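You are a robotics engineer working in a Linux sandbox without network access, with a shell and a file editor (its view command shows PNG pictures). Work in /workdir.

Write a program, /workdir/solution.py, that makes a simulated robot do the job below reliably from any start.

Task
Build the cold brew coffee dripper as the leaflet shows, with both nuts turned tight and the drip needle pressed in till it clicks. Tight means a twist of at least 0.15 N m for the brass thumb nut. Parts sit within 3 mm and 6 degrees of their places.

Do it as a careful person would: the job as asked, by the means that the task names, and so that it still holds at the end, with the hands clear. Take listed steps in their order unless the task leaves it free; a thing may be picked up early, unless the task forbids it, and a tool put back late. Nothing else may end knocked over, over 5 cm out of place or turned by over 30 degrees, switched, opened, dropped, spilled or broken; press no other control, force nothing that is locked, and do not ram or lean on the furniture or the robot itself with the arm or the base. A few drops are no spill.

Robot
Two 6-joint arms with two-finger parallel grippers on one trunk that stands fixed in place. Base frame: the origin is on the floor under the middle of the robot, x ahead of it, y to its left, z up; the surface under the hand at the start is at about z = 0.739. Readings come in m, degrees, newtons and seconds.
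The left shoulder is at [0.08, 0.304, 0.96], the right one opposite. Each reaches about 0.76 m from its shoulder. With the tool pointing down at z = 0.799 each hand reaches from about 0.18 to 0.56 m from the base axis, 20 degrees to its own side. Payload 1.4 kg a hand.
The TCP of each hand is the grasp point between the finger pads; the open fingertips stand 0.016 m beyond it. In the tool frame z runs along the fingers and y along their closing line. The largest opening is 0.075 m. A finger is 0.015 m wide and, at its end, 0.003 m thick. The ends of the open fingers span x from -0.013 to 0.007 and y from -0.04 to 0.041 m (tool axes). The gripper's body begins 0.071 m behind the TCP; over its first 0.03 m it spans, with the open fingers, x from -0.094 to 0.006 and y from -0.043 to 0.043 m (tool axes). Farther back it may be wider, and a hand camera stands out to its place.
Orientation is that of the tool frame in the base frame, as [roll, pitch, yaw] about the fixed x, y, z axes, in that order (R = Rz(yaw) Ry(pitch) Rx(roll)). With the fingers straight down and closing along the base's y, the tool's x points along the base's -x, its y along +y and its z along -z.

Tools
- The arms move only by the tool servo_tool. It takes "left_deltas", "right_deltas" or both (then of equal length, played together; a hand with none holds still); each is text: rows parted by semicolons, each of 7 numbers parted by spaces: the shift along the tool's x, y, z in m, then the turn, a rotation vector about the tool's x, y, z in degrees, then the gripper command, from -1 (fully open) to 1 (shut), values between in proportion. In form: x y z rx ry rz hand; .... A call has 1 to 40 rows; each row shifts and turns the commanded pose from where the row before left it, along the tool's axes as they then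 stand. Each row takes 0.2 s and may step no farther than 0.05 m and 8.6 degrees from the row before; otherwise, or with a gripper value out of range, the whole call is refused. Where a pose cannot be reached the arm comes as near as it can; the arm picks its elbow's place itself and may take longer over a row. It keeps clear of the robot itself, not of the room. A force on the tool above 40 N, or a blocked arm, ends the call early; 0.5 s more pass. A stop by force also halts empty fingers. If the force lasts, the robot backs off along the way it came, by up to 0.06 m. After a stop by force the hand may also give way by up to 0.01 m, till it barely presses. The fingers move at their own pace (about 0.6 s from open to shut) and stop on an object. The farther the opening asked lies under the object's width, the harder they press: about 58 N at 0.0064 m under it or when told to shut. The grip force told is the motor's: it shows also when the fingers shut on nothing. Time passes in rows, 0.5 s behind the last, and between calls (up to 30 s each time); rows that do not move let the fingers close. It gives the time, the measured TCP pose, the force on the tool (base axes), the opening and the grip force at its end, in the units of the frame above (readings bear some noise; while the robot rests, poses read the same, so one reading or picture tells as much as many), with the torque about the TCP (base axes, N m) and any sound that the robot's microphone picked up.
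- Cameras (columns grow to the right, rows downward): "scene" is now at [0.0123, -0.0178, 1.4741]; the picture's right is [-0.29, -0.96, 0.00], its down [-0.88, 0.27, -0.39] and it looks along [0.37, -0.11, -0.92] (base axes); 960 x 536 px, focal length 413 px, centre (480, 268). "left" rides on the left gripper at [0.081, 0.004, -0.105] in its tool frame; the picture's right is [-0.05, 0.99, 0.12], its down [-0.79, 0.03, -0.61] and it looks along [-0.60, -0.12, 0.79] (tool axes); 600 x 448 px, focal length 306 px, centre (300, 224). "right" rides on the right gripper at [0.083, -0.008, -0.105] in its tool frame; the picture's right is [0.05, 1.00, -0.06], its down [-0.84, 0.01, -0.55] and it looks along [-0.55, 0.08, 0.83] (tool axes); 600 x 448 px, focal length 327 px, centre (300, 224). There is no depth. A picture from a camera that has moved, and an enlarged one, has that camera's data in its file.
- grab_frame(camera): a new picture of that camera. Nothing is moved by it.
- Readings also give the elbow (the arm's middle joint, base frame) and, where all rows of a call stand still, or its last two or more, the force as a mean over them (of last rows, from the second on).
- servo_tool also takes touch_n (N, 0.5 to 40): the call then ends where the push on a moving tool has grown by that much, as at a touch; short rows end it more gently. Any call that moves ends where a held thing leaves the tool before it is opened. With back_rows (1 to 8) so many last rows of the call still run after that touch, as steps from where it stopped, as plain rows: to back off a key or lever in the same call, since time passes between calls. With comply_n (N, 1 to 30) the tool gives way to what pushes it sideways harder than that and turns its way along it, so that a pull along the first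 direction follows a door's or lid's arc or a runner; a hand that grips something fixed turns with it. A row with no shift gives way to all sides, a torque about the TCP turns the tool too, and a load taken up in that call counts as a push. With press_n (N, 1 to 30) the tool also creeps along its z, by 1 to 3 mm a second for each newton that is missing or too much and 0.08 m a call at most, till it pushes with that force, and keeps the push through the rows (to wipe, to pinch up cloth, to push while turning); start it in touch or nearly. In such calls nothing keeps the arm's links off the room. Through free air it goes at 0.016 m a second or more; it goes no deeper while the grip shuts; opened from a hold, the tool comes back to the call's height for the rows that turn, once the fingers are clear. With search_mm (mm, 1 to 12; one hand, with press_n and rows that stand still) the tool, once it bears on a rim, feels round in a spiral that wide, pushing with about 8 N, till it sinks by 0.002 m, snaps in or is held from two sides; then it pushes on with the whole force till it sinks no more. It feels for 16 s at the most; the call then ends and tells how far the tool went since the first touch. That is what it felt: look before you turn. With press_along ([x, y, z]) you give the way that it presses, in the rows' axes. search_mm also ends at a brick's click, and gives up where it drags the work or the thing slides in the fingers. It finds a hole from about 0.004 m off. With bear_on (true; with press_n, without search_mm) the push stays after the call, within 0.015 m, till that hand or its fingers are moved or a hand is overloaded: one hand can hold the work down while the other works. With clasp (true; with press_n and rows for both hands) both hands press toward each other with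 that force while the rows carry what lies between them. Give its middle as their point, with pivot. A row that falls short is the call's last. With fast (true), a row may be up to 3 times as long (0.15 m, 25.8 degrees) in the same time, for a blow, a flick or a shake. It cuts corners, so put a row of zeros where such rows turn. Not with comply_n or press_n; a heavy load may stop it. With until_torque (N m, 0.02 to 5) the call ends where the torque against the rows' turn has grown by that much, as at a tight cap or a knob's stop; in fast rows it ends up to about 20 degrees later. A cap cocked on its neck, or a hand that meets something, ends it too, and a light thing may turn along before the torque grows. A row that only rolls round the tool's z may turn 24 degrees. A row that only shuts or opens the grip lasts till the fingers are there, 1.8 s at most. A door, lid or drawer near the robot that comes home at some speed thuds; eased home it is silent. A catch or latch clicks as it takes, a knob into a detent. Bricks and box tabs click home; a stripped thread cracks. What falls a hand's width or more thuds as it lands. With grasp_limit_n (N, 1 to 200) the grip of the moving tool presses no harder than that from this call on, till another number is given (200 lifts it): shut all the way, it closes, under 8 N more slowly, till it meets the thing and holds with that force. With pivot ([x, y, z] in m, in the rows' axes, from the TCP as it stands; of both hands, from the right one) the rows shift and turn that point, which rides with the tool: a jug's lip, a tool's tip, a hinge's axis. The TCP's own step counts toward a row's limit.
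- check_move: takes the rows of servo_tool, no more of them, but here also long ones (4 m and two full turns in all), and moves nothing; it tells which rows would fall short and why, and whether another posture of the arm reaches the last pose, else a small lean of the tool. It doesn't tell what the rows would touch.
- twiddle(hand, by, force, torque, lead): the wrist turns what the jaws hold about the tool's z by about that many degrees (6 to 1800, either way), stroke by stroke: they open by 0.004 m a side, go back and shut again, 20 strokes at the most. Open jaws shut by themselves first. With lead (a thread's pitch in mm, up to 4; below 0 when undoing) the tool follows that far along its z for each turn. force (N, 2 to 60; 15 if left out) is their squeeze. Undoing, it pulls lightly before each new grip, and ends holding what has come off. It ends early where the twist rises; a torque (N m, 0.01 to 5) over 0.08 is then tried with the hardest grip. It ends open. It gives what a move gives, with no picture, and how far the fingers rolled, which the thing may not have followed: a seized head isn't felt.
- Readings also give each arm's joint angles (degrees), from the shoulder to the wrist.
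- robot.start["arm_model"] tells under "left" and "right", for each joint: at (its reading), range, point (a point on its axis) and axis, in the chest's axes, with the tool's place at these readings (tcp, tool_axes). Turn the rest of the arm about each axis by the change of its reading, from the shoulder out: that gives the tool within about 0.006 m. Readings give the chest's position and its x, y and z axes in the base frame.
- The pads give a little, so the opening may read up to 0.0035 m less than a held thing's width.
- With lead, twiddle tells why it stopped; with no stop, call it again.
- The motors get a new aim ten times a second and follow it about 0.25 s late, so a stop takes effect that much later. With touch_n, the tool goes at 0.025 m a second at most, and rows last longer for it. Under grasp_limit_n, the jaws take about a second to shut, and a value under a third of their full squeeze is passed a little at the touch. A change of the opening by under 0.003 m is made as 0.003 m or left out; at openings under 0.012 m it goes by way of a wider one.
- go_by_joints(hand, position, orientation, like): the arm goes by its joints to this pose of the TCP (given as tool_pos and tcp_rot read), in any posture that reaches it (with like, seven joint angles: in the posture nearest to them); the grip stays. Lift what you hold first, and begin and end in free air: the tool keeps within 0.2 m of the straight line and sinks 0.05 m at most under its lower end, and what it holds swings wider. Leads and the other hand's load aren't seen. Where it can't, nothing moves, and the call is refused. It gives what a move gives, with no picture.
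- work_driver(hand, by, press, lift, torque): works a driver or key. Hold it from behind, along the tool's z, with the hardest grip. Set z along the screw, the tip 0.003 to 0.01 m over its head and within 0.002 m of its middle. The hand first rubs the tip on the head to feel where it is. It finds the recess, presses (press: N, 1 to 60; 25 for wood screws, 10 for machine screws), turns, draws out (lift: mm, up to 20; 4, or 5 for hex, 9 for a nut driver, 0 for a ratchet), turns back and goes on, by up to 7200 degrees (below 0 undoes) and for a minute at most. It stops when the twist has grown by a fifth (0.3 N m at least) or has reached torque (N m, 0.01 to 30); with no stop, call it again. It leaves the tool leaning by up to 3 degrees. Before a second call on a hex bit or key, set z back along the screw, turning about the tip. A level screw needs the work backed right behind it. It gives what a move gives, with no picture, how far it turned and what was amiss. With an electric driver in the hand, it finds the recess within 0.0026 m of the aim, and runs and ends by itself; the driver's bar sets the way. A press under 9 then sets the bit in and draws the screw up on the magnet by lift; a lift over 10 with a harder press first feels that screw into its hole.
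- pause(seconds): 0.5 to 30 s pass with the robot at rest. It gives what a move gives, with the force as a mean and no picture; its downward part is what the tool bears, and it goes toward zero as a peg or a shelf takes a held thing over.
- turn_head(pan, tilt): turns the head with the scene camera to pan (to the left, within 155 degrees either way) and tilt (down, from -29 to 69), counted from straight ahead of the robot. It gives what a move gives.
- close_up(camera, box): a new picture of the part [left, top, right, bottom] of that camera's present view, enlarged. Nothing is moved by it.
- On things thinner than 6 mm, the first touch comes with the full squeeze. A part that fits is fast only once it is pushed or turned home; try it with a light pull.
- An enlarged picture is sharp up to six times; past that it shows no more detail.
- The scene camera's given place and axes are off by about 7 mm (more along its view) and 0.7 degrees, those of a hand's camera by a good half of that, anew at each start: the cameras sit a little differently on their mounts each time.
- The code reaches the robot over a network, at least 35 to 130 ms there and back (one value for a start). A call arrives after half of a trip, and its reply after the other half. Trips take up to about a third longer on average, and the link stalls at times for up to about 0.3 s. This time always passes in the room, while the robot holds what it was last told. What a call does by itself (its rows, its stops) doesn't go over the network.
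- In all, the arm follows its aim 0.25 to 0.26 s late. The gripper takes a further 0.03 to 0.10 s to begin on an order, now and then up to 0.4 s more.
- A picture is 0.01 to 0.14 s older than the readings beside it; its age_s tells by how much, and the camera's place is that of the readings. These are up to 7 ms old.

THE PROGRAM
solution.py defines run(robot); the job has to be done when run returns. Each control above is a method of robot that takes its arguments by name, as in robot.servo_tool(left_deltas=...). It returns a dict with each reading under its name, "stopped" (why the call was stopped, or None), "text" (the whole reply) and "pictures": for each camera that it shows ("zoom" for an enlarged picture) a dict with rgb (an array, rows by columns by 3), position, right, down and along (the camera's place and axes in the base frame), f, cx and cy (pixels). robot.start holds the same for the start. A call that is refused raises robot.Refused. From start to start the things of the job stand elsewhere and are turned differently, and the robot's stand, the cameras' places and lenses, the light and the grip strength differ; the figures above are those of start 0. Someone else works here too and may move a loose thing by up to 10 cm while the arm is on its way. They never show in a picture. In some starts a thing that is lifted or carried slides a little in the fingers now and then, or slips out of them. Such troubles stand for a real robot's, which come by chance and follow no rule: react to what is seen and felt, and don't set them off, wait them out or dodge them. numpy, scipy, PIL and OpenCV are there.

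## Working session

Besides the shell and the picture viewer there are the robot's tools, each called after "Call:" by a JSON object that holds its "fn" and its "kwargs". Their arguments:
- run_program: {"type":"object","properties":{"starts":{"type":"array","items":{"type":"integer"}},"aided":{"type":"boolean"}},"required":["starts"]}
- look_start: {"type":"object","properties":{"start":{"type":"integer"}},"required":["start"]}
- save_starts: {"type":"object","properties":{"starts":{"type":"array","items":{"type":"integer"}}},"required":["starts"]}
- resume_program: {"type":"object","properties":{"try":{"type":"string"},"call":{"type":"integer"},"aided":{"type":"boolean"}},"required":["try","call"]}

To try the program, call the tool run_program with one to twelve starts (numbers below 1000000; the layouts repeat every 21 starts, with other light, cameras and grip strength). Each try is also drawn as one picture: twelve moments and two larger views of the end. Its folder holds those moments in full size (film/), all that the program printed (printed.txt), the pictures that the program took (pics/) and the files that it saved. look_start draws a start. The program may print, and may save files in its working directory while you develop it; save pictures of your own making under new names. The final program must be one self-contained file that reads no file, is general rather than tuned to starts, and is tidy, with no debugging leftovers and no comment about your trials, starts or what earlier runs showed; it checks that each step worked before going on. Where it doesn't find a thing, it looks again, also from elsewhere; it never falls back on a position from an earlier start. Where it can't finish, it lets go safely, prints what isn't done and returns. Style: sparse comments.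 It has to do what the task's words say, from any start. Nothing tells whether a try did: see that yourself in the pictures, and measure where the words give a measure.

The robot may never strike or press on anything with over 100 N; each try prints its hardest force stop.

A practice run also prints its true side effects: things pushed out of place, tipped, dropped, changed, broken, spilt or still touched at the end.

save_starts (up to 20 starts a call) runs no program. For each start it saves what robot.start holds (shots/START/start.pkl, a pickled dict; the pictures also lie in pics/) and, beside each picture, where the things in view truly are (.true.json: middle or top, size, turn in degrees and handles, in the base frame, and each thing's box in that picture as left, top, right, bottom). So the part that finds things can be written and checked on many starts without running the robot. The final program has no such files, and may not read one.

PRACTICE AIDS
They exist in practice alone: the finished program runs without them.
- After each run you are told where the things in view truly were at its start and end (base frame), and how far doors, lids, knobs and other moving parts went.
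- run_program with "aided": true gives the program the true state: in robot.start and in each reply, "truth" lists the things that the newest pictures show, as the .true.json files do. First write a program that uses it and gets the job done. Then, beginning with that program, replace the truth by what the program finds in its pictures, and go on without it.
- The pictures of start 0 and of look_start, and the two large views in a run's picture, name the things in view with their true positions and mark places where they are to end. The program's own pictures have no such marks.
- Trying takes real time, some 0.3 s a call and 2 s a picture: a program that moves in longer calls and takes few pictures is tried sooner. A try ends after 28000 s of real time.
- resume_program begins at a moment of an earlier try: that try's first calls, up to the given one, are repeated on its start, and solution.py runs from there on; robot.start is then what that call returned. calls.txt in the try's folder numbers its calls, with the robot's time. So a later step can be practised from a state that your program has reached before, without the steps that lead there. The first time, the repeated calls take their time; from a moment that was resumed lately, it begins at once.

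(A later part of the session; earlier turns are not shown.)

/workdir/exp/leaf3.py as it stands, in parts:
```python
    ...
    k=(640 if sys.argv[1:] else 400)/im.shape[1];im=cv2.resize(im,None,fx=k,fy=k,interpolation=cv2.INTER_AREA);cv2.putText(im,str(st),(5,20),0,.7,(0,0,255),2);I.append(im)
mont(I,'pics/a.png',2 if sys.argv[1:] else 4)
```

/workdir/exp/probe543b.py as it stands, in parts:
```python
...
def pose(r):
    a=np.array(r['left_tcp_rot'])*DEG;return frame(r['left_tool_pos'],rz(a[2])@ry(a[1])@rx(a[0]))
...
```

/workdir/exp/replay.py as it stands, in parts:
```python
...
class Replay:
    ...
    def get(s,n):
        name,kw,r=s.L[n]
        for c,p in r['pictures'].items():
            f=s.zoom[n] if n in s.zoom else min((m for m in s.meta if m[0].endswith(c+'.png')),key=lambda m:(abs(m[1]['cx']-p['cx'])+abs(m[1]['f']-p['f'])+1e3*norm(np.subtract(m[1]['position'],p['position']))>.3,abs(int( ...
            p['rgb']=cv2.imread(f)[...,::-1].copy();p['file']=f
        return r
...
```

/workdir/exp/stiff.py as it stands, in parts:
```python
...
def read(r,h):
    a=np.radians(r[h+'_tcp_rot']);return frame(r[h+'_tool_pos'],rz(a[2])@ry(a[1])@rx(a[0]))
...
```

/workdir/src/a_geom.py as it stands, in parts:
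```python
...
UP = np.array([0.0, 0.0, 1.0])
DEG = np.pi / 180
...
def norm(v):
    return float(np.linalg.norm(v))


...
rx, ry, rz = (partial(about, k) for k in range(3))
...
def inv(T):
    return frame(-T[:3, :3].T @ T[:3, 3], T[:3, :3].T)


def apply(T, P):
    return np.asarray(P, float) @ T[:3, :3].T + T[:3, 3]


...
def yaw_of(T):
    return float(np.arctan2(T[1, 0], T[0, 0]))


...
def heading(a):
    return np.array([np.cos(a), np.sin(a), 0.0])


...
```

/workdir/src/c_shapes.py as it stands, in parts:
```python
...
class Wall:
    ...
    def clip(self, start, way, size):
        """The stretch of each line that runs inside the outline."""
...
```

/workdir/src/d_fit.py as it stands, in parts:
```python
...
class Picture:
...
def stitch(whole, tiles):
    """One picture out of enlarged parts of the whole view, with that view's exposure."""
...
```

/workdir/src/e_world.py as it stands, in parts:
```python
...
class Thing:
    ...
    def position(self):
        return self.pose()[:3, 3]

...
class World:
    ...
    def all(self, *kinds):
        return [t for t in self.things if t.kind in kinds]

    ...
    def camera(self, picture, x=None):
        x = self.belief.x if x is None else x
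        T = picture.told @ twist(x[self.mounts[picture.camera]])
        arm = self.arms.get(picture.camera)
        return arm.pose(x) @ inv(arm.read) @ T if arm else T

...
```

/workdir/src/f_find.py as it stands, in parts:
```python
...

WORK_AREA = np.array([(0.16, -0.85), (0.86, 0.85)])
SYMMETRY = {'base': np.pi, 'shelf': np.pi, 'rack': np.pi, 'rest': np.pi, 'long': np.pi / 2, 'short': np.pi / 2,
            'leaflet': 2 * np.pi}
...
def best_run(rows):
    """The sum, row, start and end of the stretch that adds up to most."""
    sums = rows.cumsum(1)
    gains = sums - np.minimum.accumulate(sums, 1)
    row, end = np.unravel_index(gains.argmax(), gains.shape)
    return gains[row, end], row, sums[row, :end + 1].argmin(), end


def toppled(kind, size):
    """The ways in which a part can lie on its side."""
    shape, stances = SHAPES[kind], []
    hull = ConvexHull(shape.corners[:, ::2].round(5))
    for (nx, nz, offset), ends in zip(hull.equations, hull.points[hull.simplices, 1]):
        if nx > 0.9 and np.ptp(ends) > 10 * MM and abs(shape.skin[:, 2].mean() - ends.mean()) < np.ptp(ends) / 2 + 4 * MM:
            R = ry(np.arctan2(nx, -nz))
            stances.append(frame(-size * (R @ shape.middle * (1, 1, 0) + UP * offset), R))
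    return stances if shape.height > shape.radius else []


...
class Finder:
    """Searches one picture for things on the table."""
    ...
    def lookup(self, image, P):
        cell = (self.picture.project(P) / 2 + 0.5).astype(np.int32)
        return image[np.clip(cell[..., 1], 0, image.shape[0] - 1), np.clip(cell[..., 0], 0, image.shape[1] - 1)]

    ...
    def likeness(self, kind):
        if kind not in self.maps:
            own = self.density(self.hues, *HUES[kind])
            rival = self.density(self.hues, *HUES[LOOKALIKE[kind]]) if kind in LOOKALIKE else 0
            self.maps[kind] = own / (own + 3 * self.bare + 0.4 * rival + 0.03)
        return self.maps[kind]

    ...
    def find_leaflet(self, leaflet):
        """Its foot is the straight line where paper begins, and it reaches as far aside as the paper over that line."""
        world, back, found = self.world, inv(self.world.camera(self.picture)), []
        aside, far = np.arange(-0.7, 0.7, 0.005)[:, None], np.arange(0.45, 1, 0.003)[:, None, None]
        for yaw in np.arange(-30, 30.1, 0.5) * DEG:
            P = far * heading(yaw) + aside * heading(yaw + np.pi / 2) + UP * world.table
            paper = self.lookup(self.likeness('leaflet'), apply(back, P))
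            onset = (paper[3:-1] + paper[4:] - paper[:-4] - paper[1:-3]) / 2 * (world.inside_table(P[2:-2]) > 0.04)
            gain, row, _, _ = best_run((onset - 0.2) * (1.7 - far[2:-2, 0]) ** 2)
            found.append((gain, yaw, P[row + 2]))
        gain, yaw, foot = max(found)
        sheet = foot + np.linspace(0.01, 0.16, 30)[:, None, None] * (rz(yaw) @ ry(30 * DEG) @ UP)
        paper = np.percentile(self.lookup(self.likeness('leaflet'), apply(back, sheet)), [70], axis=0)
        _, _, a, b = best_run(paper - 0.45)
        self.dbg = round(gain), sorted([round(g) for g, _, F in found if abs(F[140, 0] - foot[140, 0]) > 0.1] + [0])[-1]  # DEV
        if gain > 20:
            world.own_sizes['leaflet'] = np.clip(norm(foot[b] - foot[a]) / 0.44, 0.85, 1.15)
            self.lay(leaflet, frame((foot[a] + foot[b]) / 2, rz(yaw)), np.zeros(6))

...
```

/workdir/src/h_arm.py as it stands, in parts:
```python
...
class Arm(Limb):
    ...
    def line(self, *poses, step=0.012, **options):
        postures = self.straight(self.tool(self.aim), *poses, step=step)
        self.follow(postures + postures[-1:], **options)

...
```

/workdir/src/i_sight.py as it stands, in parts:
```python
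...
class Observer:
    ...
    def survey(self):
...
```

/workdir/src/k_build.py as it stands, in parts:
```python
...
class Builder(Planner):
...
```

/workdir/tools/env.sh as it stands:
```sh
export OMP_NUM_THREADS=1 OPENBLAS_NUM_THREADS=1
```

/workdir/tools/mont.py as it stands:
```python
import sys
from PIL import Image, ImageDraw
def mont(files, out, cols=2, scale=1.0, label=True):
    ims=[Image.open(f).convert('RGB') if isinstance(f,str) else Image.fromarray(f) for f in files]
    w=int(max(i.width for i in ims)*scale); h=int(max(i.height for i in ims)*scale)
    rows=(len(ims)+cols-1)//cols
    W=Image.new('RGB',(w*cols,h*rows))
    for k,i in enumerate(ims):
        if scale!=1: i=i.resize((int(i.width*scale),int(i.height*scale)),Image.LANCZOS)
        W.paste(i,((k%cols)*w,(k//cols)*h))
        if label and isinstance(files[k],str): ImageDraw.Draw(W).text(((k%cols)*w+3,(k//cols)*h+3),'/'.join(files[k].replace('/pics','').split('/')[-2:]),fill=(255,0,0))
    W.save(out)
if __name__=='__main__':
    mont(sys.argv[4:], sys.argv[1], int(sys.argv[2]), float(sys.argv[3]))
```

```bash
cd /workdir && . tools/env.sh && sed -n 1,110p src/d_fit.py; sed -n 255,365p src/e_world.py
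```

```text
from c_body import *


# ---------------------------------------------------------------- fitting shapes to pictures

OPPONENT = np.array([[0.3, 0.5, 0.2], [0.9, -0.9, 0.0], [0.35, 0.35, -0.7]], np.float32)


def sample(image, uv):
    uv = uv.astype(np.float32)
    return cv2.remap(image, uv[..., 0], uv[..., 1], cv2.INTER_LINEAR, borderMode=cv2.BORDER_REPLICATE)


def edge_strength(slope, light):
    contrast = (slope / (0.8 + 0.012 * light)) ** 2
    return contrast / (1 + contrast)


class Picture:
    def __init__(self, data, camera=None):
        self.camera = camera
        self.rgb = np.asarray(data['rgb'], np.uint8)
        self.f = float(data['f'])
        self.centre = np.array([data['cx'], data['cy']]) - 0.5
        self.size = np.array(self.rgb.shape[1::-1])
        U, _, V = np.linalg.svd(np.c_[data['right'], data['down'], data['along']])
        self.told = frame(data['position'], U @ V)

    def project(self, P):
        return self.centre + self.f * P[..., :2] / np.maximum(P[..., 2:], 1e-4)

    def ray(self, uv):
        xy = (np.asarray(uv, float) - self.centre) / self.f
        return np.concatenate([xy, np.ones(xy.shape[:-1] + (1,))], -1)

    def shows(self, P, border=3):
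        uv = self.project(P)
        return (P[..., 2] > 0.01) & np.all((uv > border) & (uv < self.size - 1 - border), -1)

    @cached_property
    def tones(self):
        return cv2.GaussianBlur(cv2.transform(self.rgb.astype(np.float32), OPPONENT), (0, 0), 0.6)

    @cached_property
    def hues(self):
        """Logarithms of brightness, redness and blueness at half size."""
        small = cv2.pyrDown(self.rgb).astype(np.float32)
        return cv2.transform(np.log(small + 8), np.array([[1 / 3, 1 / 3, 1 / 3], [1, -1, 0], [0, -1, 1]]))

    @cached_property
    def pyramid(self):
        """Edge strength in eight directions, max-pooled to five resolutions."""
        gx = cv2.Sobel(self.tones, -1, 1, 0, scale=0.125)
        gy = cv2.Sobel(self.tones, -1, 0, 1, scale=0.125)
        add = np.ones((1, 3))
        a = cv2.GaussianBlur(cv2.transform(gx * gx - gy * gy, add), (0, 0), 1.0)
        b = cv2.GaussianBlur(cv2.transform(2 * gx * gy, add), (0, 0), 1.0)
        power, angle = cv2.cartToPolar(a, b)
        crest = power / (cv2.dilate(power, np.ones((3, 3))) + 1e-6)
        strength = edge_strength(0.7 * np.sqrt(power), cv2.blur(self.tones[..., 0], (7, 7))) * crest
        layers, levels = [], []
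        for k in range(8):
            off = np.abs(np.abs(angle - np.float32(k * np.pi / 4)) - np.float32(np.pi))
            layers.append((255 * strength * np.clip((off - 2.1) / 0.5, 0, 1)).astype(np.uint8))
        for _ in range(5):
            levels.append(np.array([cv2.GaussianBlur(m, (3, 3), 0.7) for m in layers]))
            layers = [cv2.dilate(m, np.ones((3, 3)))[::2, ::2] for m in layers]
        return levels

    def strength(self, uv, normal, level):
        """Edge strength, from 0 to 1, across the normals at these pixels."""
        maps = self.pyramid[level]
        way = np.round(np.arctan2(normal[..., 1], normal[..., 0]) * 8 / np.pi).astype(int) % 8
        cell = (uv / 2 ** level + 0.5).astype(np.int32)
        u, v = np.clip(cell[..., 0], 0, maps.shape[2] - 1), np.clip(cell[..., 1], 0, maps.shape[1] - 1)
        return maps[way, v, u] * np.float32(1 / 255)

    def crossings(self, uv, normal, reach):
        """Offsets and strengths of the edges that cross each normal."""
        steps = np.arange(-reach - 2, reach + 3)
        line = uv[:, None] + steps[:, None] * normal[:, None]
        along = normal[:, None, ::-1] * (1, -1)
        tones = sum(sample(self.tones, line + k * along) for k in (-3, -1.5, 0, 1.5, 3)) / 5
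        slope = np.linalg.norm(tones[:, 2:] - tones[:, :-2], axis=2) / 2
        left, mid, right = slope[:, :-2], slope[:, 1:-1], slope[:, 2:]
        peak = (mid > left) & (mid >= right)
        fine = np.where(peak, 0.5 * (right - left) / (np.abs(2 * mid - left - right) + 1e-6), 0)
        return steps[2:-2] + fine, edge_strength(mid, tones[:, 2:-2, 0]) * peak


def stitch(whole, tiles):
    """One picture out of enlarged parts of the whole view, with that view's exposure."""
    f = tiles[0]['f']
    corners = [-f / t['f'] * np.array([t['cx'], t['cy']]) for t in tiles]
    origin = np.min(corners, 0)
    ends = [c - origin + f / t['f'] * np.array(t['rgb'].shape[1::-1]) for t, c in zip(tiles, corners)]
    rgb = np.zeros((*np.max(ends, 0).astype(int)[::-1], 3), np.uint8)
    for t, corner in zip(tiles, corners):
        part, shrink = np.asarray(t['rgb'], np.uint8), whole['f'] / t['f']
        u, v = np.maximum(corner * whole['f'] / f + (whole['cx'], whole['cy']), 0).round().astype(int)
        same = whole['rgb'][v:v + round(part.shape[0] * shrink), u:u + round(part.shape[1] * shrink)]
        part = cv2.transform(part, np.diag(same.mean((0, 1)) / part.mean((0, 1))))
        cv2.warpAffine(part, np.c_[f / t['f'] * np.eye(2), corner - origin], rgb.shape[1::-1],
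                       rgb, cv2.INTER_CUBIC, cv2.BORDER_TRANSPARENT)
    return dict(tiles[0], rgb=rgb, cx=-origin[0], cy=-origin[1])


def unhidden(P, blockers):
    """Which points the camera sees past the blockers, each a shape and the transform from the camera into it."""
    seen = np.ones(len(P), bool)
    def held(self):
        return isinstance(self.parent, Limb)


SCALE, TABLE = 0, 1
KINDS = ['base', 'cup', 'beaker', 'funnel', 'long', 'long', 'shelf', 'shelf', 'amber', 'filter', 'dish', 'short',
         'short', 'nut', 'nut', 'flask', 'needle', 'lid', 'rack', 'rest', 'leaflet']
FITTINGS = ('rack', 'rest', 'leaflet')
JITTER = spread(0.15, 0.3, 0.01, 0.05)


class World:
    def __init__(self, start, limb=Limb):
        self.belief = Belief()
        self.belief.add([0.05], 1.0)
        self.belief.add([0.008], 0.741)
        self.mounts = {'scene': self.belief.add(spread(4.5, 10, 0.45, 0.45))}
        self.mounts.update({name: self.belief.add(spread(2.5, 5.6, 0.25, 0.25)) for name in SIDE})
        self.arms = {name: limb(self.belief, name, start) for name in SIDE}
        self.things = [Thing(self, kind) for kind in KINDS]
        self.rng = np.random.default_rng(0)
        self.table_edges, self.own_sizes = None, {'leaflet': 1.0, 'rest': 1.0}

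    def inside_table(self, P):
        return -np.max(P[..., :2] @ self.table_edges[:, :2].T + self.table_edges[:, 2], -1)

    @property
    def scale(self):
        return self.belief.x[SCALE]

    @property
    def table(self):
        return self.belief.x[TABLE]

    def size_of(self, kind, x=None):
        return self.own_sizes.get(kind, (self.belief.x if x is None else x)[SCALE])

    def all(self, *kinds):
        return [t for t in self.things if t.kind in kinds]

    def one(self, kind):
        return self.all(kind)[0]

    def known(self, but=()):
        return [t for t in self.things if not t.lost and t not in but]

    def loose(self):
        return [t for t in self.known() if t.parent is None]

    def camera(self, picture, x=None):
        x = self.belief.x if x is None else x
        T = picture.told @ twist(x[self.mounts[picture.camera]])
        arm = self.arms.get(picture.camera)
        return arm.pose(x) @ inv(arm.read) @ T if arm else T

    def bearing_on(self, picture):
        """The entries of the belief that bear on all that a picture shows."""
        arm = self.arms.get(picture.camera)
        return np.array([SCALE, TABLE, *self.mounts[picture.camera], *(arm.entries if arm else ())])

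    def blockers(self, picture, but=(), x=None):
        """Whatever can hide something, each with the transform from the camera to it."""
        C, present = self.camera(picture, x), self.camera(picture)
        body = [(PLINTH, np.eye(4))] + [pair for arm in self.arms.values() for pair in arm.blockers(arm.name == picture.camera)]
        return [(t.shape, np.linalg.inv(t.place(x)) @ C) for t in self.known(but)] + [(s, inv(T) @ present) for s, T in body]

    def fit(self, pictures, things):
        """Fits the things to the pictures; the belief stays as it is till the fit is accepted."""
        entries = [t.entries for t in things] + [self.bearing_on(p) for p in pictures]
        L = self.belief.factor(np.unique(np.concatenate(entries)))
        mean, count = self.belief.x.copy(), L.shape[1]

        def model(z):
            x = mean + L @ z[:count]
            places = np.array([t.place(x) for t in things]) @ scaled(1 + 0.003 * z[count])
            jitters = z[count + 1:].reshape(-1, 6) * JITTER
            return np.array([inv(self.camera(p, x) @ twist(j)) @ places for p, j in zip(pictures, jitters)])

        views = [(p, self.blockers(p, things)) for p in pictures]
        fit = Fit(views, [t.shape for t in things], model, count + 1 + 6 * len(pictures))
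        fit.factor = L
        fit.search(self.rng)
        fit.views = [(p, self.blockers(p, things, self.outcome(fit))) for p in pictures]
        fit.retrace()
        return fit.refine()

    def outcome(self, fit):
        return self.belief.x + fit.factor @ fit.x[:fit.factor.shape[1]]

    def accept(self, fit):
        count = fit.factor.shape[1]
        self.belief.update(fit.factor, fit.x[:count], np.linalg.inv(fit.information)[:count, :count])

    def fit_fingers(self, picture):
        """Finds how a hand's camera sits from the fingers in its picture."""
        arm, mount = self.arms[picture.camera], self.mounts[picture.camera]
        L, mean = self.belief.factor(mount), self.belief.x.copy()

        def model(z):
            seat = inv(arm.read) @ picture.told @ twist((mean + L @ z[:6])[mount])
            return np.array([[inv(seat @ twist(z[6:] * spread(0.3, 0.3, 0.1, 0.1)))]])

        fits = [Fit([(picture, [])], [finger_outline(arm.name, arm.gap)], model, 12).search(self.rng).refine((3, 2, 1.5, 1))
                for _ in range(2)]
        fit = max(fits, key=Fit.support)
        fit.factor = L
        if fit.support()[0] > 0.6:
            self.accept(fit)
            arm.mount = inv(arm.read) @ picture.told @ twist(self.belief.x[mount])
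            return True
        return False
```

```bash
cd /workdir && . tools/env.sh && mkdir -p /tmp/mos2 && cat > exp/leaf4.py <<'E'
import sys,os; sys.path[:0]=['/workdir/exp','/workdir/tools']
from replay import *
from multiprocessing import Pool
dev.OUT=open('/dev/null','w')
START=pickle.load(open('runs/061_start581/log.pkl','rb'))[3]
def load(p):
    m=json.load(open(p[:-3]+'json'));m['rgb']=cv2.imread(p)[...,::-1].copy();return m
def one(a):
    st,d=a
    fs=sorted(glob.glob(d+'/pics/*.png'),key=lambda p:int(p.split('/')[-1].split('_')[0]))
    k=[i for i,f in enumerate(fs[:14]) if f.endswith('scene.png') and all(g.endswith('zoom.png') for g in fs[i+1:i+7]) and i+7<=len(fs)]
    if not k or not fs[0].split('/')[-1].startswith('000'): return None
    k=k[0];p=Picture(stitch(load(fs[k]),[load(f) for f in fs[k+1:k+7]]),'scene')
    if abs(p.told[1,2])>.05: return None
    w=World(START);F=Finder(w,p);l=w.one('leaflet');F.find_leaflet(l)
    p.__dict__.pop('tones',None);F.maps={k:v.astype(np.float32) for k,v in F.maps.items()};p.rgb=cv2.pyrDown(p.rgb);F.hues=F.bare=None
    pickle.dump(F,open(f'/tmp/mos2/{st}.pkl','wb'))
    return (st%21,st,None if l.lost else (l.position[:2].round(3).tolist(),round(yaw_of(l.pose())/DEG)),'%.2f'%w.own_sizes['leaflet'],F.dbg)
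if __name__=='__main__':
    ds={int(d.split('start')[1]):d for d in sorted(glob.glob('runs/01[012]_start1*')+glob.glob('runs/0[3-9]?_start*')) if os.path.exists(d+'/pics/006_scene.png')}
    print(len(ds))
    R=[r for r in Pool(2).map(one,list(ds.items())) if r]
    pickle.dump(R,open('/tmp/leafres.pkl','wb'))
    for l in range(21): print(l,'; '.join('%d %s %s'%(r[1],'%.2f %.2f %d'%(*r[2][0],r[2][1]) if r[2] else None,r[3]) for r in sorted(R,key=lambda r:r[1]) if r[0]==l))
E
time timeout 560 python exp/leaf4.py
```

```text
131multiprocessing.pool.RemoteTraceback: 
"""
Traceback (most recent call last):
  File "/workdir/exp/leaf4.py", line 15, in one
    w=World(START);F=Finder(w,p);l=w.one('leaflet');F.find_leaflet(l)
  File "/workdir/src/e_world.py", line 273, in __init__
    self.arms = {name: limb(self.belief, name, start) for name in SIDE}
                       ~~~~^^^^^^^^^^^^^^^^^^^^^^^^^^
  File "/workdir/src/e_world.py", line 80, in __init__
    self.mount = inv(self.read) @ Picture(start['pictures'][name]).told
                                  ~~~~~~~^^^^^^^^^^^^^^^^^^^^^^^^^
  File "/workdir/src/d_fit.py", line 22, in __init__
    self.rgb = np.asarray(data['rgb'], np.uint8)
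                          ~~~~^^^^^^^
KeyError: 'rgb'
"""

The above exception was the direct cause of the following exception:

Traceback (most recent call last):
  File "/workdir/exp/leaf4.py", line 22, in <module>
    R=[r for r in Pool(2).map(one,list(ds.items())) if r]
                  ~~~~~~~~~~~^^^^^^^^^^^^^^^^^^^^^^
KeyError: 'rgb'

real	0m2.116s
user	0m3.123s
sys	0m0.177s
```

```bash
cd /workdir && . tools/env.sh && sed -i "s|^def load(p):|for p in START['pictures'].values(): p['rgb']=np.zeros((448,600,3),np.uint8)\ndef load(p):|" exp/leaf4.py && time timeout 560 python exp/leaf4.py
```

```text
131
0 105 0.69 -0.12 -6 1.00; 420 0.68 -0.13 -6 0.99; 441 0.67 -0.12 -8 0.99; 462 0.68 -0.14 -7 1.00; 504 0.67 -0.13 -7 1.00; 525 0.68 -0.13 -7 1.01; 546 0.69 -0.12 -6 1.01; 588 0.69 -0.12 -8 1.00
1 106 0.72 0.03 2 0.98; 211 0.72 0.06 2 0.95; 442 0.73 0.05 2 0.98; 484 0.71 0.04 4 0.98; 526 0.71 0.04 3 0.98; 589 0.74 0.04 2 0.99
2 107 0.65 -0.06 -7 1.03; 422 0.64 -0.04 -6 1.03; 443 0.65 -0.06 -7 1.05; 506 0.67 -0.05 -7 1.05; 527 0.66 -0.06 -7 1.05; 590 0.65 -0.06 -7 1.03
3 3 0.65 0.34 8 0.97; 108 0.64 0.34 10 0.95; 423 0.66 0.36 7 0.99; 444 0.66 0.36 7 1.01; 465 0.67 0.35 8 0.99; 507 0.64 0.35 7 0.97; 528 0.66 0.33 8 0.99; 549 0.64 0.34 9 0.97
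4 109 0.74 -0.09 6 0.97; 319 0.75 -0.08 6 0.97; 445 0.74 -0.10 6 0.98; 487 0.74 -0.09 6 0.97; 529 0.73 -0.09 5 0.95
5 110 0.72 0.01 -4 0.97; 320 0.71 -0.01 -4 0.95; 446 0.72 0.01 -4 0.98; 488 0.71 0.00 -4 0.97; 509 0.71 0.01 -5 0.95; 530 0.71 -0.00 -4 0.97
6 111 0.71 0.15 -6 1.06; 321 0.70 0.15 -5 1.02; 468 0.74 0.17 -6 1.08; 489 0.71 0.17 -6 1.07; 531 0.72 0.19 -6 1.09
7 112 0.70 0.04 -1 0.97; 301 0.72 0.05 0 0.99; 469 0.72 0.04 -1 0.99; 490 0.73 0.03 -1 0.98; 511 0.73 0.04 -1 0.99; 532 0.73 0.05 -2 0.99; 553 0.71 0.04 -1 0.97
8 113 0.67 0.23 -4 0.98; 302 0.67 0.24 -2 1.02; 323 0.68 0.23 -4 0.99; 470 0.66 0.21 -4 0.95; 491 0.69 0.23 -4 1.01; 533 0.68 0.22 -4 1.00
9 114 0.69 0.26 10 0.95; 429 0.67 0.27 10 0.95; 450 0.70 0.26 10 0.94; 471 0.69 0.26 10 0.97; 513 0.69 0.28 10 0.98; 534 0.68 0.27 10 0.95; 555 0.68 0.27 10 0.95
10 115 0.74 0.22 -2 1.03; 220 0.76 0.25 0 1.05; 451 0.75 0.24 -2 1.03; 472 0.75 0.24 0 1.05; 493 0.73 0.24 -1 1.02; 535 0.72 0.25 -2 1.02
11 116 0.66 -0.02 2 1.01; 452 0.65 -0.02 1 1.00; 494 0.67 -0.01 2 1.02; 536 0.64 -0.03 2 1.00; 557 0.67 -0.01 2 1.03
12 117 0.67 0.06 -8 1.05; 453 0.66 0.06 -8 1.03; 516 0.65 0.06 -10 1.01; 537 0.64 0.07 -9 1.00; 579 0.66 0.08 -7 1.01
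13 118 0.71 -0.03 2 1.02; 223 0.72 -0.03 2 1.01; 475 0.70 -0.02 2 1.02; 496 0.70 -0.03 3 1.02; 538 0.72 -0.03 2 1.01; 580 0.70 -0.03 2 1.00
14 119 0.64 0.04 1 0.93; 224 0.64 0.04 0 0.94; 455 0.62 0.05 2 0.92; 476 0.64 0.04 2 0.94; 497 0.65 0.04 0 0.94; 539 0.64 0.05 2 0.93; 581 0.63 0.23 2 1.15
15 120 0.68 0.10 -2 0.92; 456 0.68 0.09 0 0.90; 519 0.68 0.09 -2 0.89; 540 0.68 0.09 -2 0.90; 582 0.67 0.10 0 0.90
16 16 0.72 -0.14 2 0.95; 121 0.74 -0.14 2 0.97; 226 0.74 -0.14 4 0.97; 478 0.72 -0.14 3 0.95; 499 0.73 -0.14 2 0.97; 520 0.74 -0.15 3 0.97; 541 0.72 -0.13 3 0.95; 562 0.72 -0.14 4 0.95; 583 0.71 -0.13 3 0.93
17 122 0.72 0.12 -5 0.91; 458 0.74 0.11 -5 0.91; 521 0.71 0.11 -5 0.90; 542 0.72 0.11 -5 0.92; 584 0.69 0.11 -4 0.89
18 123 0.70 0.09 0 0.95; 459 0.71 0.10 0 0.95; 480 0.69 0.11 0 0.95; 522 0.70 0.11 0 0.95; 543 0.70 0.24 0 1.15; 585 0.69 0.11 -1 0.95
19 124 0.69 0.13 2 0.98; 229 0.67 0.12 2 0.97; 481 0.67 0.12 2 0.97; 502 0.72 0.11 2 1.00; 544 0.70 0.12 2 0.99; 586 0.69 0.13 2 1.00
20 125 0.68 -0.03 13 0.95; 461 0.69 -0.03 13 0.95; 482 0.68 -0.03 13 0.95; 524 0.68 -0.03 13 0.97; 545 0.66 -0.03 12 0.94; 566 0.65 -0.02 12 0.92; 587 0.67 -0.03 13 0.95
real	1m42.309s
user	3m1.779s
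sys	0m10.371s
```

```bash
cd /workdir && . tools/env.sh && cat > exp/leaf5.py <<'E'
import sys,os; sys.path[:0]=['/workdir/exp','/workdir/tools']
from replay import *
from mont import mont
I=[]
for st in map(int,sys.argv[1:]):
    F=pickle.load(open(f'/tmp/mos2/{st}.pkl','rb'));w=F.world;l=w.one('leaflet');back=inv(w.camera(F.picture));yaw=yaw_of(l.pose())
    far=l.position@heading(yaw);foot=far*heading(yaw)+np.arange(-0.7,0.7,0.0025)[:,None]*heading(yaw+np.pi/2)+UP*w.table
    sheet=foot+np.linspace(0.34,-0.02,144)[:,None,None]*(rz(yaw)@ry(30*DEG)@UP)
    P=apply(back,sheet)[:,::-1]
    im=F.lookup(F.picture.rgb,P);pa=(F.lookup(F.maps['leaflet'],P)*255).astype(np.uint8)
    im=np.hstack([im,np.dstack([pa]*3)]).copy();cv2.putText(im,str(st),(5,20),0,.7,(0,0,255),2);I.append(im)
mont(I,'pics/a.png',1)
E
python exp/leaf5.py 581 543 539 531 468 584 549
```

```text
(no output)
```

View /workdir/pics/a.png

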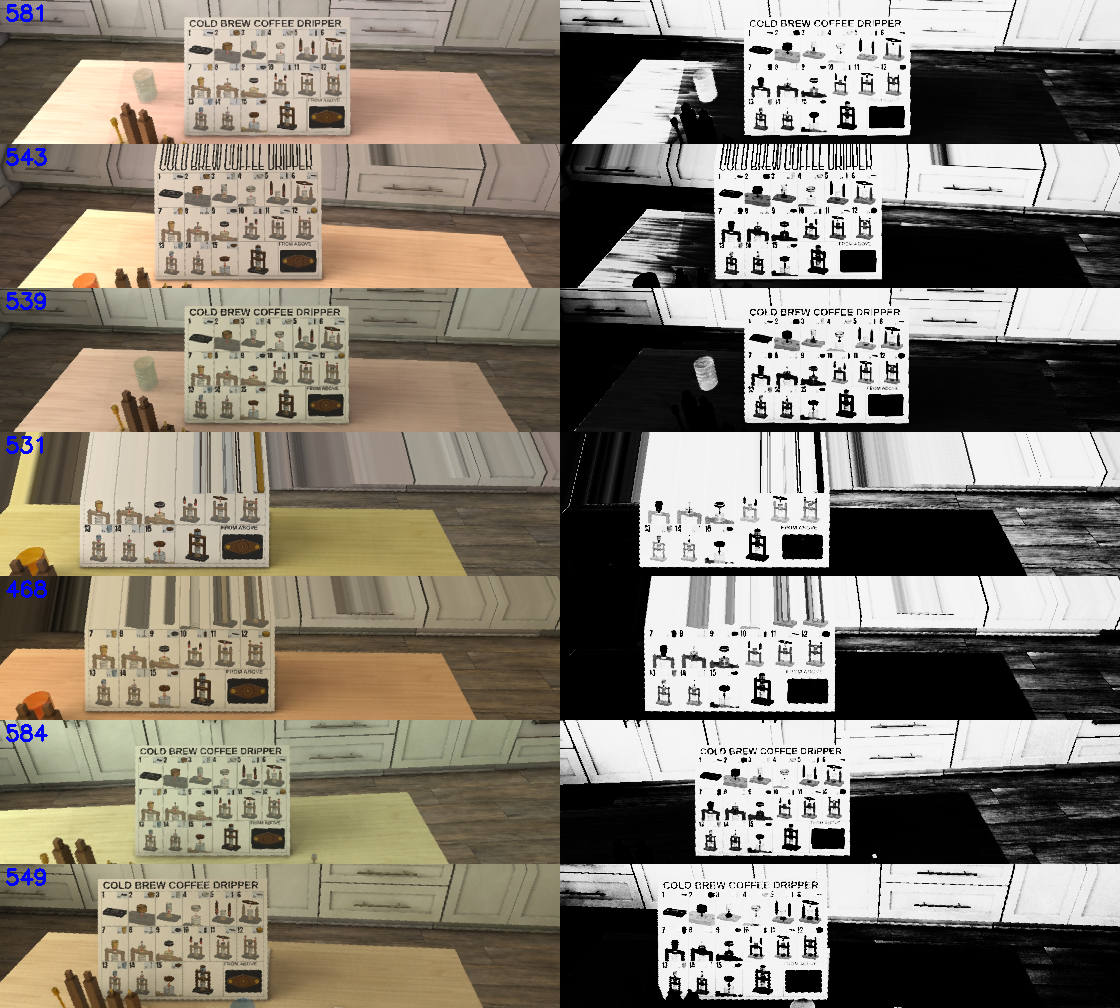

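```bash
cd /workdir && . tools/env.sh && python - <<'E'
s=open('src/f_find.py').read()
old="""        paper = np.percentile(self.lookup(self.likeness('leaflet'), apply(back, sheet)), [70], axis=0)
        _, _, a, b = best_run(paper - 0.45)
"""
new="""        paper = np.percentile(self.lookup(self.likeness('leaflet'), apply(back, sheet)), 70, axis=0)
        ending = np.cumsum(paper - 0.45) + np.convolve(paper, np.repeat((-2, 2, 0), (5, 5, 1)), 'same')
        gains = (ending - ending[:, None]) * (np.abs((aside.T - aside) / LEAFLET_WIDTH - 1) < 0.15)
        a, b = np.unravel_index(gains.argmax(), gains.shape)
"""
assert old in s
s=s.replace(old,new)
s=s.replace("np.clip(norm(foot[b] - foot[a]) / 0.44, 0.85, 1.15)","norm(foot[b] - foot[a]) / LEAFLET_WIDTH")
s=s.replace("WORK_AREA = np.array([(0.16, -0.85), (0.86, 0.85)])\n","WORK_AREA, LEAFLET_WIDTH = np.array([(0.16, -0.85), (0.86, 0.85)]), 0.44\n")
s=s.replace('"""Its foot is the straight line where paper begins, and it reaches as far aside as the paper over that line."""','"""Its foot is the straight line where paper begins, and its sides are where the paper over that line ends."""')
open('src/f_find.py','w').write(s)
E
grep -n best_run src/*.py
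cat > exp/leaf6.py <<'E'
import sys,os; sys.path[:0]=['/workdir/exp','/workdir/tools']
from replay import *
from multiprocessing import Pool
R={r[1]:r for r in pickle.load(open('/tmp/leafres.pkl','rb'))}
def one(st):
    F=pickle.load(open(f'/tmp/mos2/{st}.pkl','rb'));w=F.world;l=w.one('leaflet');p=l.position;s=w.own_sizes['leaflet'];F.find_leaflet(l)
    return st,((l.position-p)[:2]*1000).round(),round(w.own_sizes['leaflet']-s,2),l.position[:2].round(2),round(w.own_sizes['leaflet'],2)
for r in Pool(2).map(one,list(R)):
    if norm(r[1])>4 or abs(r[2])>.015: print(*r)
E
time timeout 500 python exp/leaf6.py
```

```text
src/f_find.py:52:def best_run(rows):
src/f_find.py:288:            gain, row, _, _ = best_run((onset - 0.2) * (1.7 - far[2:-2, 0]) ** 2)
543 [   0. -138.] -0.2 [0.7 0.1] 0.95
581 [   6. -185.] -0.21 [0.63 0.05] 0.94
real	1m5.487s
user	1m55.570s
sys	0m8.328s
```

```bash
cd /workdir && . tools/env.sh && python - <<'E'
s=open('src/f_find.py').read()
old=s[s.index("def best_run(rows):"):s.index("def toppled(")]
s=s.replace(old,"")
old="""            gain, row, _, _ = best_run((onset - 0.2) * (1.7 - far[2:-2, 0]) ** 2)
            found.append((gain, yaw, P[row + 2]))
"""
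new="""            sums = np.cumsum((onset - 0.2) * (1.7 - far[2:-2, 0]) ** 2, 1)
            best_runs = np.max(sums - np.minimum.accumulate(sums, 1), 1)
            found.append((best_runs.max(), yaw, P[best_runs.argmax() + 2]))
"""
assert old in s
s=s.replace(old,new)
open('src/f_find.py','w').write(s)
E
cat > exp/t.py <<'E'
import sys,os; sys.path[:0]=['/workdir/exp','/workdir/tools']
from replay import *
dev.OUT=sys.stdout
R=Replay('runs/061_start581',0,11);R.start=R.get(0);j=Builder(R)
try: j.survey()
except End: pass
l=j.world.one('leaflet');print(l.position,j.world.own_sizes)
E
(cd /workdir && timeout 200 python exp/t.py | grep -i "beaker\|flask\|leaflet" | cut -c1-250) &
grep -l "left the tool\|isn't between" runs/05[4-9]_*/say.txt; for f in runs/059_start543 runs/059_start553; do grep -v sight $f/say.txt | grep -B8 -A22 "left the tool" | cut -c1-200 | grep -v review | head -70; echo; done; wait
```

```text
runs/055_start527/say.txt
runs/055_start529/say.txt
runs/055_start532/say.txt
runs/055_start534/say.txt
runs/055_start535/say.txt
runs/059_start484/say.txt
runs/059_start543/say.txt
runs/059_start553/say.txt
549/888/2136   tighten 0.176 [0.06 -0.03 0.25] 135
550/889/2141   tighten 0.186 [0.08 0.07 0.24] 134
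551/890/2146   tighten 0.202 [0.01 -0.06 0.25] 132
552/891/2151   tighten 0.17 [0. -0.1 0.23] 131
556/895/2162   seated True [0.09 -0.13 -5.82] 0.0839
556/895/2162    truth s 0.935 [0.533, 0.1, 0.755] -7 dish [1. 0.] [185.  203.2] t0; filter [1. 0.] [131.6 181.8] t0; glass [1. 0.] [127.3 190.4] t0; funnel [ 1. -1.] [ 93.  116.6] t0; beaker [1. 0.] [
557/898/2165    settle [-0.7 0.51 -1.47] 0.408 [0. 0. 0. 0. 0. 0.]
558/900/2166    settle [0.14 0.1 0.2 ] 0.102 [-0.01 -0.07 0.06 -0.23 0.06 0.03]
559/904/2180 STOP stopped in row 3 (left hand): the held thing left the tool; the commanded pose is now the measured one
566/909/2197   seated True [0.16 -0.24 -5.78] 0.148
566/909/2197 SETBACK Setback("the nut isn't between the fingers")
577/918/2211 screw left lean 48 sweep 76
580/927/2219   seated True [0.16 -0.18 -5.77] 0.172
580/927/2219    truth s 0.935 [0.533, 0.1, 0.755] -7 dish [1. 1.] [185.  202.1] t0; filter [1. 1.] [131.6 181.8] t0; glass [1. 1.] [127.3 190.4] t0; funnel [ 1. -1.] [ 93.  116.6] t0; beaker [1. 0.] [
581/930/2223    settle [-0.63 -1.89 -1.28] 0.209 [0. 0. 0. 0. 0. 0.]
582/932/2226    settle [-1.01 -0.11 2.75] 0.244 [-0.01 0.03 -0.24 0.14 0.13 0.08]
583/934/2228    settle [0.72 -0.1 0.93] 0.122 [-0.03 0.45 -0.6 0.29 0.04 0.14]
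584/936/2238 STOP stopped in row 4 (left hand): the torque grew by the amount asked; the commanded pose is now the measured one
588/940/2250   tighten 0.0819 [0.08 0.09 0.15] -170
589/940/2254   tighten 0.16 [0.09 0.09 0.23] -171
590/942/2258   tighten 0.168 [0.06 0.11 0.26] -172
591/942/2262   tighten 0.222 [0.07 0.13 0.32] -173
592/944/2267   tighten 0.255 [0.03 0.07 0.35] -174
593/944/2271   tighten 0.31 [0.07 0.04 0.42] -175

380/516/877    truth s 0.960 [0.503, 0.043, 0.753] 120 dish [-1. -1.] [183.3 202.1] t0; filter [-1. -1.] [130.2 180.2] t0; glass [0. 0.] [127.1 189.6] t0; funnel [0. 0.] [ 92.7 115.6] t0; beaker [0. 0
380/516/877 plan shelf 9.34 right [3. 63. 57. 61. -0. 26.] lean 0 0 [0. 0. 1. 0.33 -0.17 0.74]
386/530/889    settle [0.21 0.35 0.16] 0.149 [0. 0. 0. 0. 0. 0.]
387/531/891  gap 13 12.9 [-0.32 0.33 -0.08]
394/541/907 plan shelf 4.3 left [-59. 51. 89. 7. -18. -25.] lean 37 37 home
400/559/924    settle [-0.17 1.65 0.47] 0.526 [0. 0. 0. 0. 0. 0.]
401/561/926    settle [-0.71 -0.02 0.36] 0.322 [-0.09 0.14 -0.03 -0.34 -0.13 -0.27]
402/562/927  gap 12.6 12.9 [-1.59 0.11 0.28]
404/566/932 STOP stopped in row 8 (left hand): the held thing left the tool; the commanded pose is now the measured one
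406/568/934 SETBACK Stopped('stopped in row 8 (left hand): the held thing left the tool; the commanded pose is now the measured one')
417/578/950 find shelf 1.18 (0.81 1.00 0.91 0.00) [ 376. -122.] 1.15 (0.83 1.00 0.90 0.00) [ 380. -142.] 1.15 (0.83 1.00 0.90 0.00) [ 376. -122.] 0.81 (0.44 1.00 0.74 0.00) [ 380. -142.]
417/578/950 plan shelf 1.3 left [-54. 48. 88. 14. -9. -15.] lean 31 31 home
420/588/961 SETBACK Astray('the shelf has been moved')
432/601/981    truth s 0.960 [0.503, 0.043, 0.753] 120 dish [-1. -1.] [183.3 202.1] t0; filter [-1. -1.] [130.2 180.2] t0; glass [0. 0.] [127.1 189.6] t0; funnel [0. 0.] [ 92.7 115.6] t0; beaker [0. 0
432/601/981   sway [0.52 0.45 0.16 -0.14 0.11 -0.08]
--
539/839/1592   stroke 1.85 [0.09 0.02 0.07] 22.7 18.4 [-0.09 -0.87 -0.92]
541/848/1623   stroke 1.61 [0.04 -0.07 0.08] 22.6 8.8 [3.86 -0.43 4.33]
543/857/1660   stroke 1.38 [0.08 -0.02 0.07] 23 12.3 [-0.7 -1.13 -1.2 ]
545/865/1692   stroke 1.15 [0.06 -0.05 0.08] 23.2 13.1 [4.44 -0.43 3.38]
547/875/1731   stroke 0.912 [0. 0.1 0.09] 23 11.9 [1.39 -1.51 -0.87]
549/884/1760   stroke 0.679 [0.01 -0.06 0.11] 22.2 12 [3.57 -0.55 4.38]
551/893/1789   stroke 0.446 [0.02 -0.04 0.07] 22.4 9.9 [4.6 -0.81 3.43]
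553/901/1819   stroke 0.212 [0.04 -0.07 0.15] 23 12.5 [2.78 -0.84 2.94]
555/909/1844 STOP stopped in row 8 (right hand): the held thing left the tool; the commanded pose is now the measured one
562/915/1862   seated True [-0.03 -0.61 -5.69] 0.0625
562/915/1862 SETBACK Setback("the nut isn't between the fingers")
573/925/1876 screw right lean 43 sweep 84
576/932/1884   seated True [-0.15 -0.59 -5.55] 0.109
576/932/1884    truth s 0.960 [0.503, 0.043, 0.753] 120 nut [-71.  -1.] [234.4 251. ] t0; dish [-1.  1.] [183.3 202.1] t0; filter [-0.  1.] [130.2 180.2] t0; glass [-1.  1.] [127.1 189.6] t0; funnel [
577/935/1886    settle [-0.34 -0.39 -1.07] 0.342 [0. 0. 0. 0. 0. 0.]
578/938/1897 STOP stopped in row 4 (right hand): the torque grew by the amount asked; the commanded pose is now the measured one
582/942/1917   tighten 0.0796 [-0.06 0.03 0.13] -116
583/943/1921   tighten 0.0708 [-0.02 0.05 0.15] -118
584/944/1925   tighten 0.117 [-0.03 0.08 0.18] -118
585/945/1930   tighten 0.121 [0. 0.07 0.21] -120
586/946/1935   tighten 0.148 [-0.03 0.12 0.26] -121
587/947/1940   tighten 0.19 [-0.06 0.11 0.28] -122
588/948/1945   tighten 0.194 [-0.02 0.11 0.31] -123
589/949/1949   tighten 0.214 [-0.02 0.17 0.3 ] -124

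 find flask 0.96 (0.61 1.00 0.93 0.00) [ 288. -226.] 0.78 (0.43 1.00 0.86 0.00) [ 304. -238.] 0.74 (0.40 1.00 0.79 0.00) [ 272. -214.] 0.40 (0.27 0.99 0.26 0.00) [448. 314.]
 find beaker 0.96 (0.61 1.00 0.88 0.00) [744. 390.] 0.76 (0.41 1.00 0.82 0.00) [760. 398.]
[0.62 0.06 0.75] {'leaflet': 0.943181818181819, 'rest': 0.95}
```

```bash
cd /workdir && cut -c1-150 runs/060_start580/calls.txt | grep -n "" | tail -330 | head -75 | cut -c1-170
```

```text
432:432 689.5 s servo_tool
433:433 689.6 s close_up
434:434 689.8 s close_up
435:435 690.9 s servo_tool
436:436 693.4 s servo_tool
437:437 695.4 s servo_tool
438:438 696.4 s servo_tool
439:439 697.9 s servo_tool
440:440 702.6 s servo_tool
441:441 702.7 s close_up
442:442 702.8 s close_up
443:443 704.6 s servo_tool
444:444 706.7 s servo_tool
445:445 706.8 s close_up
446:446 706.9 s close_up
447:447 709.7 s servo_tool
448:448 709.8 s close_up
449:449 709.9 s close_up
450:450 712.0 s servo_tool
451:451 713.2 s servo_tool
452:452 714.8 s servo_tool
453:453 716.2 s servo_tool
454:454 716.3 s close_up
455:455 716.5 s close_up
456:456 721.2 s servo_tool
457:457 721.3 s close_up
458:458 721.4 s close_up
459:459 723.9 s servo_tool
460:460 726.9 s servo_tool
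461:461 730.3 s servo_tool
462:462 734.7 s servo_tool
463:463 737.9 s servo_tool
464:464 742.4 s servo_tool
465:465 745.6 s servo_tool
466:466 750.1 s servo_tool
467:467 753.3 s servo_tool
468:468 757.8 s servo_tool
469:469 761.0 s servo_tool
470:470 765.4 s servo_tool
471:471 768.6 s servo_tool
472:472 773.1 s servo_tool
473:473 776.3 s servo_tool
474:474 780.5 s servo_tool
475:475 783.7 s servo_tool
476:476 788.3 s servo_tool
477:477 791.6 s servo_tool
478:478 796.0 s servo_tool
479:479 799.3 s servo_tool
480:480 800.5 s pause
481:481 800.6 s close_up
482:482 800.7 s close_up
483:483 805.8 s servo_tool
484:484 809.0 s servo_tool
485:485 810.1 s pause
486:486 810.2 s close_up
487:487 810.3 s close_up
488:488 815.1 s servo_tool
489:489 818.4 s servo_tool
490:490 822.9 s servo_tool
491:491 826.2 s servo_tool
492:492 832.6 s servo_tool
493:493 835.9 s servo_tool
494:494 843.5 s servo_tool
495:495 846.9 s servo_tool
496:496 853.5 s servo_tool
497:497 854.4 s go_by_joints
498:498 855.2 s go_by_joints
499:499 856.0 s servo_tool
500:500 857.8 s servo_tool
501:501 859.0 s servo_tool
502:502 859.1 s close_up
503:503 861.1 s pause
504:504 861.9 s go_by_joints
505:505 862.7 s go_by_joints
506:506 867.7 s servo_tool
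```

```bash
cd /workdir && . tools/env.sh && grep -il "crack" runs/*/say.txt | head; grep -n "'nut'" src/c_shapes.py; for f in runs/059_*/say.txt; do echo "== $f"; grep "stroke\|STOP\|tighten\|screw\|SETBACK" $f | awk '/screw/{p=1} p' | python -c "
import sys,re
out=[]
for l in sys.stdin:
    t=l.split()
    if 'screw' in l: out.append('\n  '+' '.join(t[2:]))
    elif 'stroke' in l:
        v=re.findall(r'\[(.*?)\]',l);h=float(t[2])
        if h<1.7: out.append('%.1f:%s'%(h,v[0].split()[2]))
    elif 'STOP' in l: out.append('STOP'+t[5]+('L' if 'left the' in l else 'T' if 'torque' in l else '?'))
    elif 'tighten' in l: out.append('t%.0f'%(100*float(t[2])))
    else: out.append('SB')
print(' '.join(out))
"; done | cut -c1-330
```

```text
274:    'nut': Shape(Domed(12.25, 11, 16.1, turned((3.2, 0), (3.2, 11)))),
== runs/059_start484/say.txt

  left lean 43 sweep 84 1.6:0.09 1.4:0.07 1.1:0.11 0.9:0.12 STOP11T t8 t14 t15 t20 t18 t23 t24 t27 
  left lean 24 sweep 112 1.5:0.08 1.2:0.09 0.9:0.12 STOP5T t5 t11 t16 t24 t27 t31 STOP6L SB
== runs/059_start525/say.txt

  right lean 16 sweep 148 1.4:0.1 STOP17T t9 t14 t16 t18 t18 t22 t23 t22 t24 t24 t26 t29 
  right lean 0 sweep 232 STOP23T t6 t7 t14 t18 t26 t26 t26 t31
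== runs/059_start531/say.txt

  left lean 31 sweep 116 1.4:0.08 1.1:0.1 0.8:0.1 0.5:0.06 STOP9T t12 t13 t20 t22 t24 t29 
  left lean 43 sweep 72 1.5:0.09 1.3:0.1 1.1:0.11 0.9:0.13 STOP12T t11 t15 t21 t19 t23 t26 t25 t27 t31
== runs/059_start532/say.txt

  right lean 43 sweep 76 1.6:0.12 1.4:0.13 1.1:0.06 0.9:0.09 0.7:0.09 0.5:0.12 0.3:0.06 STOP9T t9 t13 t13 t15 t16 t20 t21 t23 t22 t22 t24 t28 
  left lean 31 sweep 124 1.4:0.07 1.1:0.08 0.7:0.12 0.4:0.11 STOP13T t12 t16 t21 t21 t24 t24 t28
== runs/059_start540/say.txt

  left lean 16 sweep 144 1.5:0.07 STOP13T t12 t17 t19 t24 t28 
  left lean 0 sweep 232 1.3:0.09 STOP23T t11 t14 t19 t21 t23 t27
== runs/059_start543/say.txt

  left lean 48 sweep 76 1.6:0.05 1.4:0.07 1.2:0.11 0.9:0.08 0.7:0.08 0.5:0.12 0.3:0.12 STOP11T t8 t14 t10 t16 t12 t13 t13 t14 t14 t13 t16 t16 t13 t15 t18 t19 t20 t17 STOP3L SB 
  left lean 48 sweep 76 STOP4T t8 t16 t17 t22 t26 t31 
  left lean 31 sweep 116 1.5:0.08 1.2:0.07 0.9:0.09 STOP8T t9 t14 t15 t18 t19 t20 t21 t20 t21 t26 t27 t28
== runs/059_start549/say.txt

  left lean 16 sweep 128 1.4:0.1 1.0:0.08 STOP16T t11 t14 t18 t19 t22 t23 t24 t25 t24 t29 
  left lean 16 sweep 132 1.4:0.12 1.0:0.09 0.6:0.14 STOP4T t9 t16 t20 t27 t28
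== runs/059_start553/say.txt

  right lean 43 sweep 84 1.6:0.08 1.4:0.07 1.1:0.08 0.9:0.09 0.7:0.11 0.4:0.07 0.2:0.15 STOP8L SB 
  right lean 43 sweep 84 STOP4T t8 t7 t12 t12 t15 t19 t19 t21 t24 t20 t24 t24 t25 t26 t31 
  left lean 31 sweep 124 1.6:0.11 1.2:0.15 0.9:0.1 0.5:0.09 0.2:0.07 STOP9T t10 t18 t22 t20 t22 t24 t25 t25 t29
== runs/059_start555/say.txt

  left lean 24 sweep 132 1.4:0.1 1.0:0.07 STOP19T t12 t11 t15 t16 t20 t23 t25 t26 t31 
  left lean 43 sweep 92 1.6:0.12 1.4:0.09 1.1:0.1 0.9:0.1 0.6:0.12 STOP5T t11 t16 t20 t22 t22 t27 t30
== runs/059_start557/say.txt

  right lean 24 sweep 140 1.4:0.07 1.0:0.09 STOP19T t6 t13 t15 t18 t18 t24 t21 t26 t30 
  left lean 16 sweep 148 1.7:0.09 1.3:0.08 STOP15T t12 t17 t22 t22 t23 t25 t27
== runs/059_start562/say.txt

  right lean 31 sweep 104 1.5:0.1 1.2:0.12 STOP14T t8 t12 t14 t19 t20 t20 t23 t20 t24 t28 
  left lean 16 sweep 132 1.5:0.06 1.1:0.09 0.8:0.08 STOP10T t13 t18 t22 t27
== runs/059_start566/say.txt

  left lean 48 sweep 76 1.6:0.12 1.4:0.12 1.2:0.09 1.0:0.13 0.8:0.11 STOP15T t13 t16 t15 t19 t15 t20 t20 t25 t23 t27 t26 t25 t31 
  left lean 31 sweep 100 1.5:0.1 1.2:0.11 0.9:0.12 0.6:0.14 0.4:0.05 STOP6T t8 t16 t16 t17 t22 t20 t28
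```

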